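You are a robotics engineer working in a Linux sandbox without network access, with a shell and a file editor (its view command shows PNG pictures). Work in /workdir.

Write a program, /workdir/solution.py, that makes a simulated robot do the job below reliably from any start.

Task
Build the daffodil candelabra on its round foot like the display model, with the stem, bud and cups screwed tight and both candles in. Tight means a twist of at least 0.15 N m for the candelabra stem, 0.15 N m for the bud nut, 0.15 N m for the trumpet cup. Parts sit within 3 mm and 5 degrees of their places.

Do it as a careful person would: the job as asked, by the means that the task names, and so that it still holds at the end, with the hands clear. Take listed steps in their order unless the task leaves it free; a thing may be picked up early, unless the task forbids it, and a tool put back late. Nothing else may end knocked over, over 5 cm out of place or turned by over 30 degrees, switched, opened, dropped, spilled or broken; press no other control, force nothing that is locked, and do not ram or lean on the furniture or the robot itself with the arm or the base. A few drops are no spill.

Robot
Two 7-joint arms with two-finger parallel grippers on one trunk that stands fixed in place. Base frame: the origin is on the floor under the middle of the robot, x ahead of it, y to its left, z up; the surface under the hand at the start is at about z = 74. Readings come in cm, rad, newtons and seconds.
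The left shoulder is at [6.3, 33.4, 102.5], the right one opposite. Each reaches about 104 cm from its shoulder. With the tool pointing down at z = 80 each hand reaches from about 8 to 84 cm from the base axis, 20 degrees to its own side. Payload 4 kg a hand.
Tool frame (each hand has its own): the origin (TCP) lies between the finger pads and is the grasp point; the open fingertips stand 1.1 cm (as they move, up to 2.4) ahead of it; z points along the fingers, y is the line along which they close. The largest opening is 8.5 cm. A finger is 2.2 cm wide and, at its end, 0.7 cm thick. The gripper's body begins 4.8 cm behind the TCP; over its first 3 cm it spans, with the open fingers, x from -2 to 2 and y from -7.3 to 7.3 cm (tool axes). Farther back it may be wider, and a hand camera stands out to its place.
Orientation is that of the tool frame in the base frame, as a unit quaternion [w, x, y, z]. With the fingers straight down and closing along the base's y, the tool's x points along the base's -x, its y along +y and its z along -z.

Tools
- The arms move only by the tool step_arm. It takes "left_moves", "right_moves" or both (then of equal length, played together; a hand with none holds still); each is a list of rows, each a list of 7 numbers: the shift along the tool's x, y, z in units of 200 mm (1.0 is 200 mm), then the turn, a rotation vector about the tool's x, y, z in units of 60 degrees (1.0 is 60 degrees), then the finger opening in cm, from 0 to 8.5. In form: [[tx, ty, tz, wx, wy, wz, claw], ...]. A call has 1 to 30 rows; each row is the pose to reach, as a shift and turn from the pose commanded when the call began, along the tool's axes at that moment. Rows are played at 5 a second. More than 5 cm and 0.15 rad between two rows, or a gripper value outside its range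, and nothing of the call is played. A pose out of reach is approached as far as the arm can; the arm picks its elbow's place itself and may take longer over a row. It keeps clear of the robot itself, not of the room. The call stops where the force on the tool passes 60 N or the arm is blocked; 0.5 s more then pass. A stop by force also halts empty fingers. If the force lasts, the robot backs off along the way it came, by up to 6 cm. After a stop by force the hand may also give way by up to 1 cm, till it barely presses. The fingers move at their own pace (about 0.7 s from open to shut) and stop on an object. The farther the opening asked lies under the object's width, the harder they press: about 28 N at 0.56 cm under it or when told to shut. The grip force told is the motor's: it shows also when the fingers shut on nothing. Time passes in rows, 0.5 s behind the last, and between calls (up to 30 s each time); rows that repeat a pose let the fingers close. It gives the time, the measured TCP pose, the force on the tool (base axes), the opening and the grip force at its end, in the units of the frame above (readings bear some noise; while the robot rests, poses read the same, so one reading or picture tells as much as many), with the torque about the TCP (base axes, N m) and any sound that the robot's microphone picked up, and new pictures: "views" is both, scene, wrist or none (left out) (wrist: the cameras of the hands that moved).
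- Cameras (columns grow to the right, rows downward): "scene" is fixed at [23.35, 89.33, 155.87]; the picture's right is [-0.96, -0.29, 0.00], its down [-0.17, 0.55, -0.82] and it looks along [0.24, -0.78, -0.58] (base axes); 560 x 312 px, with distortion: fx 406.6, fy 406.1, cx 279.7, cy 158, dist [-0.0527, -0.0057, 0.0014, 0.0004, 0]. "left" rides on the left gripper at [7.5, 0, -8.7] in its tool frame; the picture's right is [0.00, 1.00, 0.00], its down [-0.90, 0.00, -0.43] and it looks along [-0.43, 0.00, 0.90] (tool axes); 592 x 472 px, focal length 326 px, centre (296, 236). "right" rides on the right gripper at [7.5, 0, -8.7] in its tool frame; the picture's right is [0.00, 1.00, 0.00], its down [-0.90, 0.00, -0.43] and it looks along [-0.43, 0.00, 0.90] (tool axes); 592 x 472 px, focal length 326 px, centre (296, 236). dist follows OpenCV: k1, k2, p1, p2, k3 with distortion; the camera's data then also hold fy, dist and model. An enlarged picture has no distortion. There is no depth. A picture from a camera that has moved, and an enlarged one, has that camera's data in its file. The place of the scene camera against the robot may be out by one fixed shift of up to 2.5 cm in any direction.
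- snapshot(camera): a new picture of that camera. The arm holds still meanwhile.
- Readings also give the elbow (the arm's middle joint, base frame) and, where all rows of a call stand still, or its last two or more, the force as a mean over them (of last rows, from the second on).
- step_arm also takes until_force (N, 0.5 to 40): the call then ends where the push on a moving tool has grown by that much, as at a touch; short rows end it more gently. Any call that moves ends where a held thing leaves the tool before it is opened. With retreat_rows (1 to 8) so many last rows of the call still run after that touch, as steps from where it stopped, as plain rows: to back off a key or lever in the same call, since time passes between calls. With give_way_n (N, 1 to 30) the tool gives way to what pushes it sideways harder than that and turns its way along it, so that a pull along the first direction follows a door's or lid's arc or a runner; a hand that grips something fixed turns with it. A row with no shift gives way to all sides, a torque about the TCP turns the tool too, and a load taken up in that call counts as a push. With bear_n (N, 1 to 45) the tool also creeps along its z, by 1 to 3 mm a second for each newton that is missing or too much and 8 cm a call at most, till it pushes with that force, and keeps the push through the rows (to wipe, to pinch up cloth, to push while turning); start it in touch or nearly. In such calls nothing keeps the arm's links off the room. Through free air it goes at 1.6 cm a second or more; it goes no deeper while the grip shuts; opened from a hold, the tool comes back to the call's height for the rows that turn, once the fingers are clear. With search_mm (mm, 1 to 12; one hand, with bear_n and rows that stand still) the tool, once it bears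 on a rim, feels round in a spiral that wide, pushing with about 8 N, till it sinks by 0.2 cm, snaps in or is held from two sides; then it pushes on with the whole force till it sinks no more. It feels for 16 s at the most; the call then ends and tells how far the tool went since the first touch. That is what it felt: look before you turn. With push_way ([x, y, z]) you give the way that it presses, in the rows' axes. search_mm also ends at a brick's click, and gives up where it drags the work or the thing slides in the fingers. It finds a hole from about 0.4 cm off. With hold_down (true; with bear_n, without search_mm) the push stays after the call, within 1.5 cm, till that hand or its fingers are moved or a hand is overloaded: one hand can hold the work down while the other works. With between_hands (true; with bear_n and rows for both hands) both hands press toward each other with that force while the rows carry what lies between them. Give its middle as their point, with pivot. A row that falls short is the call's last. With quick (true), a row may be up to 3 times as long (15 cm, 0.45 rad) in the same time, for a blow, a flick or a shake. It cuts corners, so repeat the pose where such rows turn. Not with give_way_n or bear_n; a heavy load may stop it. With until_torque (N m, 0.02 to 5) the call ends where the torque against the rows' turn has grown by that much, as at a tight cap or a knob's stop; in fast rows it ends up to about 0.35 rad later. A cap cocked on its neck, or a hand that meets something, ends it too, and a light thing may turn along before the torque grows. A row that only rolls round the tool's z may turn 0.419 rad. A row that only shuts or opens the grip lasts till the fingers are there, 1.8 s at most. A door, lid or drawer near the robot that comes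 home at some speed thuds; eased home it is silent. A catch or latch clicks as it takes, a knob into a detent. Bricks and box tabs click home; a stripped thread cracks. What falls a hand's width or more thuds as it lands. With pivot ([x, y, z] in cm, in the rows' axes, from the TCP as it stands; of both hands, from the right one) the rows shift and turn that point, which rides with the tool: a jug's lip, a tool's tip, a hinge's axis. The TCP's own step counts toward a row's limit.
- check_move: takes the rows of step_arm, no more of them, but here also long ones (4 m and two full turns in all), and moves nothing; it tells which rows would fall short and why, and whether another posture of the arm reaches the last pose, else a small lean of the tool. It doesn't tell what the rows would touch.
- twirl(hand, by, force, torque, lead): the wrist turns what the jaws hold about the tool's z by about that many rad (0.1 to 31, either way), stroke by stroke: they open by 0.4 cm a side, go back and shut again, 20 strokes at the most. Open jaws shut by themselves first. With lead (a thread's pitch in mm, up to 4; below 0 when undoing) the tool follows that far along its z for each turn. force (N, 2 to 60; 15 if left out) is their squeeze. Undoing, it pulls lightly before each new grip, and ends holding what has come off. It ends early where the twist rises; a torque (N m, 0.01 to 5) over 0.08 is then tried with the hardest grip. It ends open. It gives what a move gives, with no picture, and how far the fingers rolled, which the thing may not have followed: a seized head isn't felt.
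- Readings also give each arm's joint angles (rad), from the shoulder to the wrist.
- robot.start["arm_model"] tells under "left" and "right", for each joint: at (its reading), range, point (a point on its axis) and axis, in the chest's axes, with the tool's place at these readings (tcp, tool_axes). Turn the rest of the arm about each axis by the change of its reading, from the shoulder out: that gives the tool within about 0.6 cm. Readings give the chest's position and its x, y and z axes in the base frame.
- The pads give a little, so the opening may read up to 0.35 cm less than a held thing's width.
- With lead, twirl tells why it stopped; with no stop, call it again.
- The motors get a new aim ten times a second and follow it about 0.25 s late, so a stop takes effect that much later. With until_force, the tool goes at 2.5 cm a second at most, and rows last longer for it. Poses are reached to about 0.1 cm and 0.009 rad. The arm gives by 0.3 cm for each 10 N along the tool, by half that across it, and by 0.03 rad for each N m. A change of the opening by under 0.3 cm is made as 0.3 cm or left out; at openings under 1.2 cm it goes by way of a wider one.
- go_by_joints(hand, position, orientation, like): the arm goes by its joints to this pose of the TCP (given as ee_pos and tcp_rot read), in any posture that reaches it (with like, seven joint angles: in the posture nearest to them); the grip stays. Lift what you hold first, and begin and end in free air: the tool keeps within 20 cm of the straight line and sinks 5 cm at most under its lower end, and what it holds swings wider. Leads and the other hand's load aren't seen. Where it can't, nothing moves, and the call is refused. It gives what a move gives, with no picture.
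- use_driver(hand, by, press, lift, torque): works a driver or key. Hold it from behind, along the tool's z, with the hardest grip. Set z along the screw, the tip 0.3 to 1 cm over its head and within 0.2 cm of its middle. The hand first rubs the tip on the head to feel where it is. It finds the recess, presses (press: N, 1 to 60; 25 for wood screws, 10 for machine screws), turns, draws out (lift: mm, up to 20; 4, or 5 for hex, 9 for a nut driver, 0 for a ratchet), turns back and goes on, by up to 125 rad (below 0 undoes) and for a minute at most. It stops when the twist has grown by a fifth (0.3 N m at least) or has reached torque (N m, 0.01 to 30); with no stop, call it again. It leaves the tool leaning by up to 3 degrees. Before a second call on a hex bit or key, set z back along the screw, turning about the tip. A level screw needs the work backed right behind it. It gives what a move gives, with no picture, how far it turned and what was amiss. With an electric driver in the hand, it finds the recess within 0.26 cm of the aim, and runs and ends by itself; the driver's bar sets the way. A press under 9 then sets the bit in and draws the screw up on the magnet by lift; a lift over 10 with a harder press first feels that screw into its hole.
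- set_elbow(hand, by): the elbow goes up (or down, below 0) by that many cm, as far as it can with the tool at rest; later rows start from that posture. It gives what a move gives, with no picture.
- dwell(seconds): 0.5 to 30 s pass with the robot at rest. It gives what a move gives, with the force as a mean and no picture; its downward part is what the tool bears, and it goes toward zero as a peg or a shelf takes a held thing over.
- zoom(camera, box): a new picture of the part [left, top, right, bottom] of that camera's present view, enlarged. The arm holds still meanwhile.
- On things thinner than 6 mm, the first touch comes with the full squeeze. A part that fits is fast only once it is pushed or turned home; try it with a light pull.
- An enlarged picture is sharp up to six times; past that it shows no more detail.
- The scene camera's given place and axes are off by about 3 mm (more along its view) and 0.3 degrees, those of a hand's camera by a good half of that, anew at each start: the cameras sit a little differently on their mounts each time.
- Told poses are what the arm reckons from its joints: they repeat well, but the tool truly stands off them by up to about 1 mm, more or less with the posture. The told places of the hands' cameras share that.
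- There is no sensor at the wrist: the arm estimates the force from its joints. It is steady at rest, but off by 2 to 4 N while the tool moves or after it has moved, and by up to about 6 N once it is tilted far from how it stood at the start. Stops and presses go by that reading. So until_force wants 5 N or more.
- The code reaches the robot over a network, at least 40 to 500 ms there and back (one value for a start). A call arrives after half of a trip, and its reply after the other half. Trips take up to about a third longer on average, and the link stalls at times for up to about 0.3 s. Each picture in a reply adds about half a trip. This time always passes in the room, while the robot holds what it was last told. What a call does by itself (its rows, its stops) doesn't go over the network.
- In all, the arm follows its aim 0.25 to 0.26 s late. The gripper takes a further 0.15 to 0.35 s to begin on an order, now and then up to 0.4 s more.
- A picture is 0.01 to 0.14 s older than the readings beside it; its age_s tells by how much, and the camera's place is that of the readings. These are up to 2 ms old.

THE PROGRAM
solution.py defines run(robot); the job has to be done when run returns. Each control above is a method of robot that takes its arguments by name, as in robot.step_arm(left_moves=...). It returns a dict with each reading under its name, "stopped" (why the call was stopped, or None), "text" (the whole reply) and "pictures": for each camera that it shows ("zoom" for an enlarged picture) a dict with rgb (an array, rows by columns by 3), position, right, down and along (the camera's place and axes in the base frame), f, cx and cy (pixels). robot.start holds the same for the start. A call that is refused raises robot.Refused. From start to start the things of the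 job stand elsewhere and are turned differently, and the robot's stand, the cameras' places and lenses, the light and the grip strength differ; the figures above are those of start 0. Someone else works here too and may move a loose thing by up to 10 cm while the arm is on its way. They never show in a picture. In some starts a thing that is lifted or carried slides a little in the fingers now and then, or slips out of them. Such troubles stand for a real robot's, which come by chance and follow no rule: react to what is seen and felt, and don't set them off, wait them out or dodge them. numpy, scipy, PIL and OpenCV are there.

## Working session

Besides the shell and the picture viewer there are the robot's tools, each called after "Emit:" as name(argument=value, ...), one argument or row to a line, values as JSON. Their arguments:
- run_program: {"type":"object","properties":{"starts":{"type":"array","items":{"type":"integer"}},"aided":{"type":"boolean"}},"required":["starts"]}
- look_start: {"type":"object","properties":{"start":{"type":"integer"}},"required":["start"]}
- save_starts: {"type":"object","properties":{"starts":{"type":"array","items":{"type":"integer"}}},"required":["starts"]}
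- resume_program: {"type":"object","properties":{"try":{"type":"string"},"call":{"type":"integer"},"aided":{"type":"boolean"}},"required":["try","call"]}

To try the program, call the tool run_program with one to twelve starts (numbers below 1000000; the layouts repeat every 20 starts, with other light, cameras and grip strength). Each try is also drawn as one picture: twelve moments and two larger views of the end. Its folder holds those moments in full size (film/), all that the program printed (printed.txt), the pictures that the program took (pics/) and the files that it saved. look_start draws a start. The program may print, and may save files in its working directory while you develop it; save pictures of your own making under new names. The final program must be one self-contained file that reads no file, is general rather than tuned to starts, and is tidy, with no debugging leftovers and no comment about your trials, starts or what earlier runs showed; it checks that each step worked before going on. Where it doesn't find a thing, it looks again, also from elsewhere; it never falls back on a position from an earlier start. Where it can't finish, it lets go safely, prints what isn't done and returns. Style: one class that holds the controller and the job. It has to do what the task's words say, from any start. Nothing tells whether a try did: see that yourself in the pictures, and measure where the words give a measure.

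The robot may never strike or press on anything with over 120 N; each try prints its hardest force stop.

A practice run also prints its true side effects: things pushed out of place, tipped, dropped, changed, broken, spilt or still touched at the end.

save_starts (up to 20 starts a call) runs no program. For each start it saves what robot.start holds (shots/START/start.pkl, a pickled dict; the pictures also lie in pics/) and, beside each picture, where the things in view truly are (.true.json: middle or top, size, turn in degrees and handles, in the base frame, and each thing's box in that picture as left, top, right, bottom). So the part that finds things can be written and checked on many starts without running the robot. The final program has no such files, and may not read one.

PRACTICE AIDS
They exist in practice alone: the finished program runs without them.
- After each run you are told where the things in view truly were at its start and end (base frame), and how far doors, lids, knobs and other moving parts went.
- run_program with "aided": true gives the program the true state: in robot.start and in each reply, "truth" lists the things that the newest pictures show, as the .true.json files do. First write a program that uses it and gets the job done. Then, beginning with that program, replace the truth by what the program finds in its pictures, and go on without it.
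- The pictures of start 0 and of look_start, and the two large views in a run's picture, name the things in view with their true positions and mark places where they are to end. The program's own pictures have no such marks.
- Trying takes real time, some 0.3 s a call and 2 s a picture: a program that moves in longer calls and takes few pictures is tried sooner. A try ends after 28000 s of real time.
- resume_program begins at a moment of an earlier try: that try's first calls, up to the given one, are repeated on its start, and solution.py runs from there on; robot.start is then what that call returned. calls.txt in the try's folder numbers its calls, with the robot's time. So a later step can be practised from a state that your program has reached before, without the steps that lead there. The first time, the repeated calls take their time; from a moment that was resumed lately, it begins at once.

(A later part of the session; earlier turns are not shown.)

```bash
cd /workdir && cat src/10_geometry.py src/20_parts.py
```

```text
"""Build the daffodil candelabra on its foot. Lengths in cm, angles in rad."""
from itertools import product
from types import SimpleNamespace

import cv2
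import numpy as np
from scipy.spatial.transform import Rotation

TABLE = 74.0
HANDS = ("left", "right")
SIDE = {"left": 1, "right": -1}
OTHER = {"left": "right", "right": "left"}
UP = np.array([0.0, 0.0, 1.0])
FINGERS_DOWN = np.diag([-1.0, 1.0, -1.0])
WIDE_OPEN = 8.5


# ---------------------------------------------------------------- poses

def unit(v):
    return v / np.maximum(np.linalg.norm(v, axis=-1, keepdims=True), 1e-9)


def wrap(angle, period=2 * np.pi):
    return (angle + period / 2) % period - period / 2


def level(angle):
    return np.array([np.cos(angle), np.sin(angle), 0.0])


def bearing(v):
    return float(np.arctan2(v[1], v[0]))


def turn(rotvec):
    return cv2.Rodrigues(np.array(rotvec, float))[0]


def rotvec_of(axes):
    return Rotation.from_matrix(axes).as_rotvec()


def pose(position=(0, 0, 0), axes=None):
    out = np.eye(4)
    out[:3, 3] = position
    if axes is not None:
        out[:3, :3] = axes
    return out


def upright(position, yaw=0.0):
    return pose(position, turn(yaw * UP))


def inverse(frame):
    return pose(-frame[:3, :3].T @ frame[:3, 3], frame[:3, :3].T)


def place(frame, points):
    return np.asarray(points, float) @ frame[:3, :3].T + frame[:3, 3]


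def shifted(frame, shift):
    return pose(frame[:3, 3] + shift, frame[:3, :3])


def swing(a, b):
    """The shortest rotation vector that takes direction a to direction b."""
    axis = np.cross(a, b)
    return unit(axis) * np.arctan2(np.linalg.norm(axis), a @ b)


def between(start, goal, stride):
    """Poses on the straight way to a goal, near enough to each other to be rows."""
    shift, rotvec = goal[:3, 3] - start[:3, 3], rotvec_of(goal[:3, :3] @ start[:3, :3].T)
    count = int(max(np.linalg.norm(shift) / stride, np.linalg.norm(rotvec) / 0.14)) + 1
    return [pose(start[:3, 3] + share * shift, turn(share * rotvec) @ start[:3, :3])
            for share in np.arange(1, count + 1) / count]


def tilt_of(frame):
    return float(np.arccos(np.clip(frame[2, 2], -1, 1)))


def tool_pose(position, yaw, lean=(0, 0, 0)):
    """Fingers down, turned by yaw, then leaned by a level rotation vector."""
    return pose(position, turn(lean) @ turn(yaw * UP) @ FINGERS_DOWN)


def yaw_and_lean(tool):
    lean = swing(-UP, tool[:3, 2])
    return bearing(turn(-lean) @ -tool[:3, 0]), lean


# ---------------------------------------------------------------- the arms

WRIST_LENGTH = 31.0
ARM_REACH = 72.0


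def arm_chain(start, hand):
    model = start["arm_model"][hand]
    chest = pose(start["chest position"], np.array(start["chest axes"]).T)
    return SimpleNamespace(
        side=SIDE[hand], at=np.array(model["at"]), limits=np.array(model["range"]),
        points=place(chest, model["point"]), axes=unit(np.array(model["axis"]) @ chest[:3, :3].T),
        tool=chest @ pose(model["tcp"], np.array(model["tool_axes"]).T))


def forward(chain, joints):
    """The tool's pose and each joint's point and axis."""
    axes, shift, points, ways = np.eye(3), np.zeros(3), [], []
    for point, axis, angle in zip(chain.points, chain.axes, joints - chain.at):
        points.append(axes @ point + shift)
        ways.append(axes @ axis)
        axes = axes @ turn(axis * angle)
        shift = points[-1] - axes @ point
    return pose(shift, axes) @ chain.tool, np.array(points), np.array(ways)


def to_wrist(chain, tool):
    """From the shoulder to the wrist's middle."""
    return tool[:3, 3] - WRIST_LENGTH * tool[:3, 2] - chain.points[1]


def wrist_roll(chain, tool):
    """Roughly the last joint's angle with the elbow up; clockwise from above is positive."""
    return wrap(bearing(to_wrist(chain, tool)) + np.pi - yaw_and_lean(tool)[0])


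def elbow_up_joints(chain, tool):
    """Joint angles that reach a pose with the elbow up and room to spare, or None."""
    wrist = to_wrist(chain, tool)
    if not 30 < np.linalg.norm(wrist) < ARM_REACH:
        return None
    joints = np.array([-chain.side * bearing(wrist), 0.6, 0, 1.3, 0, 1.2,
                       chain.side * wrist_roll(chain, tool)])
    free = [0, 1, 3, 4, 5, 6]
    for _ in range(20):
        now, points, ways = forward(chain, joints)
        error = np.r_[(tool[:3, 3] - now[:3, 3]) / 30, rotvec_of(tool[:3, :3] @ now[:3, :3].T)]
        if np.linalg.norm(error) < 5e-3:
            joints = wrap(joints)
            inside = np.all((joints > chain.limits[:, 0] + 0.15) & (joints < chain.limits[:, 1] - 0.15))
            return joints if inside and joints[5] > 0.3 else None
        jacobian = np.c_[np.cross(ways, now[:3, 3] - points) / 30, ways].T[:, free]
        step = np.linalg.solve(jacobian.T @ jacobian + 1e-3 * np.eye(6), jacobian.T @ error)
        joints[free] += step * min(1, 0.6 / np.abs(step).max())
    return None


def fingertip(opening):
    """How far the fingertips stand ahead of the TCP."""
    return 2.43 - 5.7 * (1 - np.sqrt(1 - ((opening / 2 - 0.55) / 5.7) ** 2))


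def hand_boxes(opening):
    """The hand in the tool frame, as rows of low corner, high corner and rounding."""
    half, tip = opening / 2, fingertip(opening)
    finger = np.array([[-1.1, half, tip - 3.75, 1.1, half + 0.7, tip, 0],
                       [-1.1, half + 0.6, tip - 3.75, 1.1, half + 1.3, tip - 0.6, 0],
                       [-1.5, half, tip - 5.2, 1.5, half + 3.6, tip - 3.75, 0],
                       [-1.9, 0.6 * half, tip - 6.8, 1.9, 5.3 + 0.52 * half, tip - 5.2, 0]])
    mirrored = finger[:, [0, 4, 2, 3, 1, 5, 6]] * [1, -1, 1, 1, -1, 1, 1]
    spread = 6.4 + 0.12 * opening
    body = [[-2.0, -spread, -9.5, 2.0, spread, -4.7, 0],
            [0, 0, -22, 0, 0, -11.5, 3.9],
            [0, 0, -33, 0, 0, -26, 5.0],
            [3.7, -1.6, -11.8, 9.9, 1.6, -7.9, 0],
            [3.5, -4.7, -16, 8.0, 4.7, -13.4, 0],
            [-5.5, -1.7, -12, -3.5, 1.7, -7.9, 0]]
    return np.vstack([finger, mirrored, body])


def box_corners(boxes):
    picks = [[x, y, z] for x in (0, 3) for y in (1, 4) for z in (2, 5)]
    return boxes[:, picks]


def clearance(tool, boxes, points):
    """The least distance from a hand's boxes to the table and to the points."""
    heights = place(tool, box_corners(boxes))[..., 2] - boxes[:, 6:] - TABLE
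    local = place(inverse(tool), points)
    local = local[(np.abs(local[:, :2]).max(1) < 16) & (local[:, 2] < boxes[:, 5].max() + 6)]
    if not len(local):
        return min(heights.min(), 6.0)
    outside = np.maximum(boxes[:, None, :3] - local, local - boxes[:, None, 3:6])
    gaps = np.linalg.norm(np.maximum(outside, 0), axis=2) + np.minimum(outside.max(2), 0) - boxes[:, 6:]
    return min(heights.min(), gaps.min(), 6.0)


def box_points(low, high, spacing=1.0):
    """Points on the faces of a box."""
    ticks = [np.linspace(a, b, max(2, int((b - a) / spacing) + 2)) for a, b in zip(low, high)]
    grid = np.stack(np.meshgrid(*ticks, indexing="ij"), -1).reshape(-1, 3)
    return grid[np.any((grid == low) | (grid == high), axis=1)]


def hand_points(opening):
    return np.vstack([box_points(box[:3] - 0.85 * box[6], box[3:6] + 0.85 * box[6], 1.6)
                      for box in hand_boxes(opening)])



# ---------------------------------------------------------------- shapes
# A part's frame lies in the middle of its underside, z up along its axis, x along its length.
# A shape is made of skins; a skin is a row of rings of points. A ring given twice is a crisp edge.

def turned(outline, at=(0, 0, 0), count=36):
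    """A skin from an outline of radius and height that runs from below, round the outside, to the top."""
    angles = np.arange(count) * 2 * np.pi / count
    return np.array([np.c_[radius * np.cos(angles), radius * np.sin(angles), np.zeros(count) + height] + at
                     for radius, height in outline])


def swept(path, section):
    """A skin along a path of x, z, half width and half thickness."""
    path = np.array(path, float)
    along = unit(np.gradient(path[:, :2], axis=0))
    return np.array([[(x - dz * thick * up, wide * aside, z + dx * thick * up) for aside, up in section]
                     for (x, z, wide, thick), (dx, dz) in zip(path, along)])


def block(low, high):
    corners = np.array([[low[0], low[1]], [high[0], low[1]], [high[0], high[1]], [low[0], high[1]]])
    middle = np.tile(corners.mean(0), (4, 1))
    return np.array([np.c_[ring, np.full(4, z)] for ring, z in
                     ((middle, low[2]), (corners, low[2]), (corners, high[2]), (middle, high[2]))])


def both_ends(*skins):
    return [skin * flip for skin in skins for flip in ((1, 1, 1), (-1, -1, 1))]


def stud(radius, base, top):
    return [(radius, base), (radius, top - 0.6 * radius), (radius - 0.09, top), (0, top)]


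def washer(bore, radius, height):
    return turned([(bore, height / 2), (bore, 0), (radius, 0), (radius, height), (bore, height), (bore, height / 2)])


def mesh_of(skins):
    """The faces of the skins, and their edges, each with the normals of the faces at its sides."""
    faces, normals, edges, sides = [], [], [], []
    for rings in skins:
        beside = np.roll(rings, -1, 1)
        normal = unit(np.cross(beside[1:] - rings[:-1], rings[1:] - beside[:-1]))
        faces.append(np.stack([rings[:-1], beside[:-1], beside[1:], rings[1:]], 2).reshape(-1, 4, 3))
        normals.append(normal.reshape(-1, 3))
        edges += [np.stack([rings[1:-1], beside[1:-1]], 2), np.stack([rings[:-1], rings[1:]], 2)]
        sides += [np.stack([normal[:-1], normal[1:]], 2), np.stack([np.roll(normal, 1, 1), normal], 2)]
    edges, sides = (np.vstack([item.reshape(-1, 2, 3) for item in items]) for items in (edges, sides))
    return SimpleNamespace(faces=np.vstack(faces), normals=np.vstack(normals), edges=edges, sides=sides,
                           sharp=np.sum(sides[:, 0] * sides[:, 1], 1) < 0.75)


def cloud_of(mesh, spacing=0.5):
    """Points all over a mesh, the outermost first."""
    shares = np.linspace(0, 1, 30 if len(mesh.faces) < 500 else 14)
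    u, v = (grid.reshape(-1, 1) for grid in np.meshgrid(shares, shares))
    points = (np.c_[(1 - u) * (1 - v), u * (1 - v), u * v, (1 - u) * v] @ mesh.faces).reshape(-1, 3)
    points = points[np.argsort(-np.linalg.norm(points - points.mean(0), axis=1))]
    cells = np.floor(points / spacing) @ (1e6, 1e3, 1)
    return points[np.sort(np.unique(cells, return_index=True)[1])]


def board(*pegs):
    return [block((-11.5, -8.5, 0), (11.5, 8.5, 1.4))] + [
        turned([(radius, 1.4), (radius, top), (0, top)], (x, y, 0), 8) for x, y, radius, top in pegs]


ROUND = [(np.cos(a), np.sin(a)) for a in np.arange(14) * 2 * np.pi / 14]
FLAT = [(1, -1), (1, 1), (-1, 1), (-1, -1)]
ARM_SPAN = 8.0
ARM_TUBE = [(1.41, 0.79), (2.5, 0.52), (3.34, 0.1), (4.27, -0.64), (5.0, -1.08), (5.9, -1.22), (6.8, -1.0),
            (7.43, -0.49), (7.92, 0.39)]
LEAF = [(1.5, 0.83, 0.6), (2.18, 1.26, 0.79), (2.73, 1.69, 0.88), (3.1, 2.22, 0.9), (3.65, 3.11, 0.75),
        (4.18, 3.61, 0.55), (4.88, 3.89, 0.31), (5.62, 4.0, 0.05)]
LOBES = np.resize([3.12, 3.02, 2.86, 2.64, 2.48, 2.13, 2.48, 2.64, 2.86, 3.02], 60)
LOBE_RISE = np.resize([0.52, 0.57, 0.56, 0.56, 0.48, 0.4, 0.48, 0.56, 0.56, 0.57], 60)

SKINS = {
    "foot": [turned([(0, 0), (5.52, 0), (5.52, 0.38), (4.99, 0.87), (4.99, 0.87), (2.5, 1.55), (1.6, 2.37),
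                     (1.6, 2.37)] + stud(0.39, 2.37, 4.7), count=48)],
    "collar": [washer(0.43, 1.475, 1.37), *both_ends(swept([(*spot, 0.05) for spot in LEAF], FLAT))],
    "stem": [turned([(0, 0), (1.14, 0), (1.14, 1.25), (0.94, 1.7), (0.94, 3.65), (1.26, 4.4), (0.94, 5.2),
                     (0.95, 8.1), (1.155, 8.5)] + stud(0.39, 8.5, 10.8))],
    "arm": [washer(0.42, 1.225, 1.44), *both_ends(
        swept([(x, z, 0.47, 0.47) for x, z in ARM_TUBE], ROUND),
        turned([(0, 0.4), (0.45, 0.4), (1.1, 1.52), (1.1, 2.1)] + stud(0.295, 2.1, 3.4), (ARM_SPAN, 0, 0), 24))],
    "bud": [turned([(0, 0), (1.145, 0), (1.145, 1.17), (1.145, 1.17), (1.325, 2.0), (0.905, 3.35), (0.09, 4.2),
                    (0, 4.2)])],
    "petals": [washer(0.335, 1.395, 0.42),
               turned([(1.3, 0.07), (LOBES, LOBE_RISE - 0.1), (LOBES, LOBE_RISE), (1.3, 0.27)], count=60)],
    "cup": [turned([(0, 0), (1.24, 0), (1.24, 1.0), (1.46, 1.4), (1.45, 3.2), (np.resize([1.945, 1.78], 24), 3.8),
                    (np.resize([1.675, 1.535], 24), 3.8), (1.08, 3.3), (1.08, 3.3), (1.08, 1.3), (0, 1.3)], count=24)],
    "candle": [turned([(0, 0), (1.04, 0), (1.04, 8.72), (0.3, 10.0), (0.07, 10.0), (0.07, 10.7), (0, 10.7)])],
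    "stem board": board((0, 4.5, 0.9, 3.7), (-7.5, -5, 0.35, 2.3), (3.5, -5, 0.35, 2.7)),
    "petal board": board((-7, -4.5, 0.9, 2.6), (2.5, -4.5, 0.9, 2.6), *[(x, 4.5, 0.25, 2.2) for x in (-7, 0, 7)]),
    "candle block": [block((-6, -2.75, 0), (6, 2.75, 2.6))],
    "riser": [block((-13, -6.5, 0), (13, 6.5, 5))],
    "model": [block((-5.6, -5.6, 5), (5.6, 5.6, 11)), block((-11.3, -3.2, 11), (11.3, 3.2, 32))],
}
MESHES = {kind: mesh_of(skins) for kind, skins in SKINS.items()}
CLOUDS = {kind: cloud_of(mesh, 0.5 if np.ptp(mesh.faces) < 20 else 0.9) for kind, mesh in MESHES.items()}


def look(colour, middle, period, *rests):
    """middle: a point on the axis; period: the turn after which the shape repeats, 0 if it is round;
    rests: ways to lie or stand, as tilt about x in degrees and lift over the ground."""
    return SimpleNamespace(colour=colour, middle=middle * UP, period=period, rests=rests)


# Colours are ranges of log(red / green) and log(blue / green), with the table's as zero.
GREEN, YELLOW, LILAC = ((-0.5, -0.7), (-0.1, -0.12)), ((0, -3), (0.7, -0.42)), ((-0.02, 0.1), (0.2, 0.4))
WHITE, BRASS = ((-0.2, -0.03), (0.02, 0.16)), ((0.02, -0.65), (0.45, -0.04))
WOOD, RED = ((0.11, -0.3), (0.35, -0.06)), ((0.45, -0.1), (2, 0.5))
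LOOKS = {
    "foot": look(BRASS, 1.5, 0, (0, 0)),
    "collar": look(GREEN, 0.7, np.pi, (0, 0), (80, 0), (145, 0)),
    "stem": look(BRASS, 5.0, 0, (0, 0), (91, 0)),
    "arm": look(BRASS, 0.7, np.pi, (0, 0.6), (90, 0)),
    "bud": look(GREEN, 2.0, 0, (85, 0), (107, 0), (0, 0)),
    "petals": look(WHITE, 0.3, np.pi / 3, (0, 1.2), (0, 0), (180, 0)),
    "cup": look(YELLOW, 2.0, np.pi / 6, (0, 0), (80, 0), (180, 0)),
    "candle": look(LILAC, 5.0, 0, (0, 0.6), (90, 0)),
    "stem board": look(WOOD, 1.4, 2 * np.pi, (0, 0)),
    "petal board": look(WOOD, 1.4, 2 * np.pi, (0, 0)),
    "candle block": look(WOOD, 2.6, np.pi, (0, 0)),
    "riser": look(RED, 5.0, np.pi, (0, 0)),
}


def pad_skins():
    """The rubber pads and the plates behind them, in the tool frame, with the fingers wide open."""
    arc = np.radians([0, 22, 45, 68, 90])
    side = np.vstack([(1.1, -2.6), np.c_[0.62 + 0.48 * np.cos(arc), 0.68 + 0.48 * np.sin(arc)]])
    rim = np.vstack([side * (-1, 1), side[::-1]])
    middle = np.tile(rim.mean(0), (len(rim), 1))
    return both_ends(*[np.array([np.insert(ring, 1, y, axis=1) for ring, y in
                                 ((middle, inner), (rim, inner), (rim, outer), (middle, outer))])
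                       for inner, outer in ((4.295, 4.45), (4.45, 4.96))])
```

```bash
cd /workdir && cat src/30_vision.py
```

```text
# ---------------------------------------------------------------- matching shapes to pictures

def view_of(rgb, f, centre, frame, cover=(), tint=(0.08, -0.12)):
    """A picture with its camera, made ready for matching. cover: meshes with poses that hide things in it."""
    lab = cv2.cvtColor(rgb.astype(np.float32) / 255, cv2.COLOR_RGB2Lab) * np.float32([1, 1.4, 1.4])
    lab = cv2.GaussianBlur(lab, (0, 0), 1.0)
    grain = np.median(np.linalg.norm(lab[:, 2:] - lab[:, :-2], axis=2))
    logs = np.log(cv2.GaussianBlur(rgb.astype(np.float32), (0, 0), 0.8) + 6)
    return SimpleNamespace(rgb=rgb, lab=lab, grain=grain + 0.4, chroma=logs[..., ::2] - logs[..., 1:2],
                           tint=np.array(tint), f=f, centre=np.array(centre) - 0.5, frame=frame, cover=list(cover))


def project(view, points):
    local = (points - view.frame[:3, 3]) @ view.frame[:3, :3]
    return view.centre + view.f * local[..., :2] / np.maximum(local[..., 2:], 1.0)


def in_picture(view, pixels, margin=3):
    return np.all((pixels > margin) & (pixels < np.array(view.rgb.shape[1::-1]) - 1 - margin), axis=-1)


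def hidden(view, points, mesh, frame):
    """Which of the points a mesh hides from the camera."""
    eye = place(inverse(frame), view.frame[:3, 3])
    height = np.sum((eye - mesh.faces.mean(1)) * mesh.normals, 1)
    front = height > 0
    corners, pixels = project(view, place(frame, mesh.faces[front])), project(view, points)
    low, high = corners.min(1), corners.max(1)
    point, face = np.nonzero((pixels[:, None, 0] >= low[:, 0]) & (pixels[:, None, 0] <= high[:, 0])
                             & (pixels[:, None, 1] >= low[:, 1]) & (pixels[:, None, 1] <= high[:, 1]))
    spokes = corners[face] - pixels[point, None]
    onward = np.roll(spokes, -1, 1)
    inside = np.all(spokes[..., 0] * onward[..., 1] - spokes[..., 1] * onward[..., 0] <= 1e-6, axis=1)
    rays = eye - place(inverse(frame), points[point])
    reach = height[front][face] / np.maximum(np.sum(rays * mesh.normals[front][face], 1), 1e-9)
    before = (1 - reach) * np.linalg.norm(rays, axis=1) > 0.15
    return np.isin(np.arange(len(points)), point[inside & before])


def outline(view, mesh, frame, count=None):
    """Points on the edges that a shape shows to a camera, and the edges' normals in the picture."""
    eye = place(inverse(frame), view.frame[:3, 3])
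    facing = np.einsum("ijk,ik->ij", mesh.sides, eye - mesh.edges.mean(1)) > 0
    edges = place(frame, mesh.edges[(facing[:, 0] != facing[:, 1]) | (mesh.sharp & facing[:, 0])])
    runs = np.diff(project(view, edges), axis=1)[:, 0]
    lengths = np.minimum(np.linalg.norm(runs, axis=1), 1500)
    ends = np.cumsum(lengths)
    spacing = ends[-1] / count if count else 5.0
    marks = np.arange(spacing / 2, ends[-1], spacing)
    edge = np.searchsorted(ends, marks)
    shares = ((ends[edge] - marks) / lengths[edge])[:, None]
    points = edges[edge, 0] * shares + edges[edge, 1] * (1 - shares)
    seen = ~hidden(view, points, mesh, frame)
    return points[seen], unit(runs[edge[seen], ::-1] * (1, -1))


def uncovered(view, points, cover):
    seen = in_picture(view, project(view, points))
    for mesh, frame in [*cover, *view.cover]:
        seen[seen] = ~hidden(view, points[seen], mesh, frame)
    return seen


def edge_strength(view, slope):
    return (slope ** 2 / (slope ** 2 + (2.5 * view.grain) ** 2)) ** 1.5


def edges_across(view, pixels, normals, reach):
    """Where and how strongly the picture has edges along each normal."""
    steps = np.arange(-reach - 2, reach + 3, dtype=float)
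    along = normals[:, ::-1] * (1, -1)
    strips = 0
    for aside in (-2, 0, 2):
        spots = ((pixels + aside * along)[:, None] + steps[:, None] * normals[:, None]).astype(np.float32)
        strips = strips + cv2.remap(view.lab, spots, None, cv2.INTER_LINEAR, borderMode=cv2.BORDER_REPLICATE) / 3
    slope = np.linalg.norm(strips[:, 2:] - strips[:, :-2], axis=2)
    left, mid, right = slope[:, :-2], slope[:, 1:-1], slope[:, 2:]
    offsets = steps[2:-2] + np.clip((right - left) / np.maximum(2 * (2 * mid - left - right), 1e-6), -0.5, 0.5)
    return offsets, np.where((mid >= left) & (mid > right), edge_strength(view, mid), 0)


def fit(views, mesh, frame, spread, pivot=(0, 0, 0), cover=(), near=None, reach=0.3, axes=None):
    """Move a shape till its edges lie on those in the pictures. Gives its pose and the share of edges found.

    spread is how far the pose may be out: shifts of the pivot along, and turns about, the axes.
    With near, only edges that near to the pivot count."""
    axes = np.eye(3) if axes is None else axes
    origin, change, first = place(frame, pivot), np.zeros(6), frame
    firmness = np.diag(1 / np.maximum(spread, 1e-5) ** 2)
    scales = [view.f / np.linalg.norm(origin - view.frame[:3, 3]) for view in views]
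    support = 0.0
    for width in (reach, reach / 2, reach / 4, 0.0):
        span = int(max(width * max(scales), 4))
        found = []
        for view, scale in zip(views, scales):
            points, normals = outline(view, mesh, frame)
            seen = uncovered(view, points, cover)
            if near:
                seen &= np.linalg.norm(points - place(frame, pivot), axis=1) < near
            points, normals = points[seen], normals[seen]
            if len(points) < 8:
                continue
            pixels = project(view, points)
            motions = [np.broadcast_to(axis, points.shape) for axis in axes.T]
            motions += [np.cross(axis, points - place(frame, pivot)) for axis in axes.T]
            slopes = np.stack([np.sum((project(view, points + 1e-3 * motion) - pixels) * normals, 1) * 1e3
                               for motion in motions], 1)
            found.append((slopes, *edges_across(view, pixels, normals, span)))
        if not found:
            return frame, 0.0
        slopes, offsets, strength = (np.vstack(items) for items in zip(*found))
        step = np.zeros(6)
        for blur in np.geomspace(max(span / 2.5, 1.2), max(span / 6, 1.0), 8):
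            misses = offsets - (slopes @ step)[:, None]
            votes = strength * np.exp(-0.5 * (misses / blur) ** 2)
            weights = votes / (votes.sum(1, keepdims=True) + 0.25) / (12 * blur ** 2)
            step += np.linalg.solve((slopes.T * weights.sum(1)) @ slopes + firmness,
                                    slopes.T @ np.sum(weights * misses, 1) - firmness @ (change + step))
        change += step
        rotation = turn(axes @ change[3:]) @ first[:3, :3]
        frame = pose(origin + axes @ change[:3] - rotation @ pivot, rotation)
        tolerance = max(1.2, 0.03 * max(scales))
        support = np.mean(np.max(strength * np.exp(-0.5 * (misses / tolerance) ** 2), axis=1))
    return frame, float(support)


# ---------------------------------------------------------------- searching for shapes

def clues(view, colour, blur, cover):
    """Four maps: edges (two, by their doubled angle), where the colour is, and what is in sight."""
    across, down = (cv2.Sobel(view.lab, -1, dx, 1 - dx, ksize=1) for dx in (1, 0))
    field = np.sum((across + 1j * down) ** 2, axis=2)
    slope, way = np.sqrt(np.abs(field)), np.exp(0.5j * np.angle(field))
    grid, step = np.dstack(np.indices(slope.shape, np.float32)[::-1]), np.dstack([way.real, way.imag])
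    ridge = np.all([slope >= cv2.remap(slope, grid + sign * step, None, cv2.INTER_LINEAR) for sign in (1, -1)], 0)
    field = way ** 2 * ridge * edge_strength(view, slope)
    edges = cv2.GaussianBlur(np.dstack([field.real, field.imag]), (0, 0), blur) * blur * 2.5
    edges /= np.maximum(np.linalg.norm(edges, axis=2, keepdims=True), 1)
    coloured = np.all((view.chroma > view.tint + colour[0]) & (view.chroma < view.tint + colour[1]), axis=2)
    sight = np.ones(slope.shape, np.uint8)
    for mesh, frame in [*cover, *view.cover]:
        for face in project(view, place(frame, mesh.faces)):
            cv2.fillConvexPoly(sight, face.astype(np.int32), 0)
    return (np.dstack([edges, coloured, sight]) * sight[..., None]).astype(np.float32)


def read_off(view, maps, points, shifts):
    """The maps' values at the points, for each shift of them."""
    local = (((points - view.frame[:3, 3]) @ view.frame[:3, :3]).astype(np.float32)
             + (shifts @ view.frame[:3, :3]).astype(np.float32)[:, None])
    pixels = local[..., :2] * (np.float32(view.f) / np.maximum(local[..., 2:], 1)) + view.centre.astype(np.float32)
    return cv2.remap(maps, pixels, None, cv2.INTER_NEAREST)


def yaws_of(kind, tilt, step):
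    period = LOOKS[kind].period if tilt % 180 == 0 else 2 * np.pi
    radius = np.linalg.norm(CLOUDS[kind][0] - LOOKS[kind].middle)
    return np.linspace(0, period, int(period * radius / (1.6 * step)) + 1, endpoint=False)


def rests_of(kind, step):
    """For each way to rest: the height of the middle over the ground, and the axes at each yaw."""
    for tilt, lift in LOOKS[kind].rests:
        axes = turn([np.radians(tilt), 0, 0])
        yield (lift - np.min((CLOUDS[kind] - LOOKS[kind].middle) @ axes[2]),
               [turn(yaw * UP) @ axes for yaw in yaws_of(kind, tilt, step)])


def search(views, kind, spots, rests, step, cover=()):
    """Try a shape at each of the spots in each way to rest. Gives scores with poses, the best first."""
    mesh, middle = MESHES[kind], LOOKS[kind].middle
    body = CLOUDS[kind][np.linspace(0, len(CLOUDS[kind]) - 1, 25).astype(int)] - middle
    distances = [np.percentile(np.linalg.norm(spots - view.frame[:3, 3], axis=1), 20) for view in views]
    maps = [clues(view, LOOKS[kind].colour, max(0.5 * step * view.f / distance, 1.2), cover)
            for view, distance in zip(views, distances)]
    tiles = np.floor((spots[:, :2] - spots[:, :2].min(0)) / (0.4 * min(distances))) @ (1000, 1)
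    found = []
    for (height, turns), tile in product(rests, np.unique(tiles)):
        middles = spots[tiles == tile] + height * UP
        hints = np.array([read_off(view, picture, body @ turns[0].T, middles)[..., 2].mean(1)
                          for view, picture in zip(views, maps)])
        middles = middles[hints.max(0) > 0.1]
        if not len(middles):
            continue
        centre = middles.mean(0)
        for axes in turns:
            edges, seen, coloured, inside = 0, 0.2, 0, 0.2
            for view, picture, hint in zip(views, maps, hints.max(1)):
                if hint > 0.03:
                    points, normals = outline(view, mesh, pose(centre - axes @ middle, axes), 70)
                    doubled = (normals @ (1, 1j)) ** 2
                    values = read_off(view, picture, np.vstack([points - centre, body @ axes.T]), middles)
                    rim, core = values[:, :len(points)], values[:, len(points):]
                    edges += (rim[..., 0] @ doubled.real + rim[..., 1] @ doubled.imag) / len(points)
                    seen += rim[..., 3].mean(1)
                    coloured += core[..., 2].mean(1)
                    inside += core[..., 3].mean(1)
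            scores = edges / seen + 0.3 * coloured / inside
            for _ in range(2):
                best = np.argmax(scores)
                found.append((scores[best], pose(middles[best] - axes @ middle, axes)))
                scores[np.linalg.norm(middles - middles[best], axis=1) < 2.5] = -1
    return sorted(found, key=lambda item: -item[0])
```

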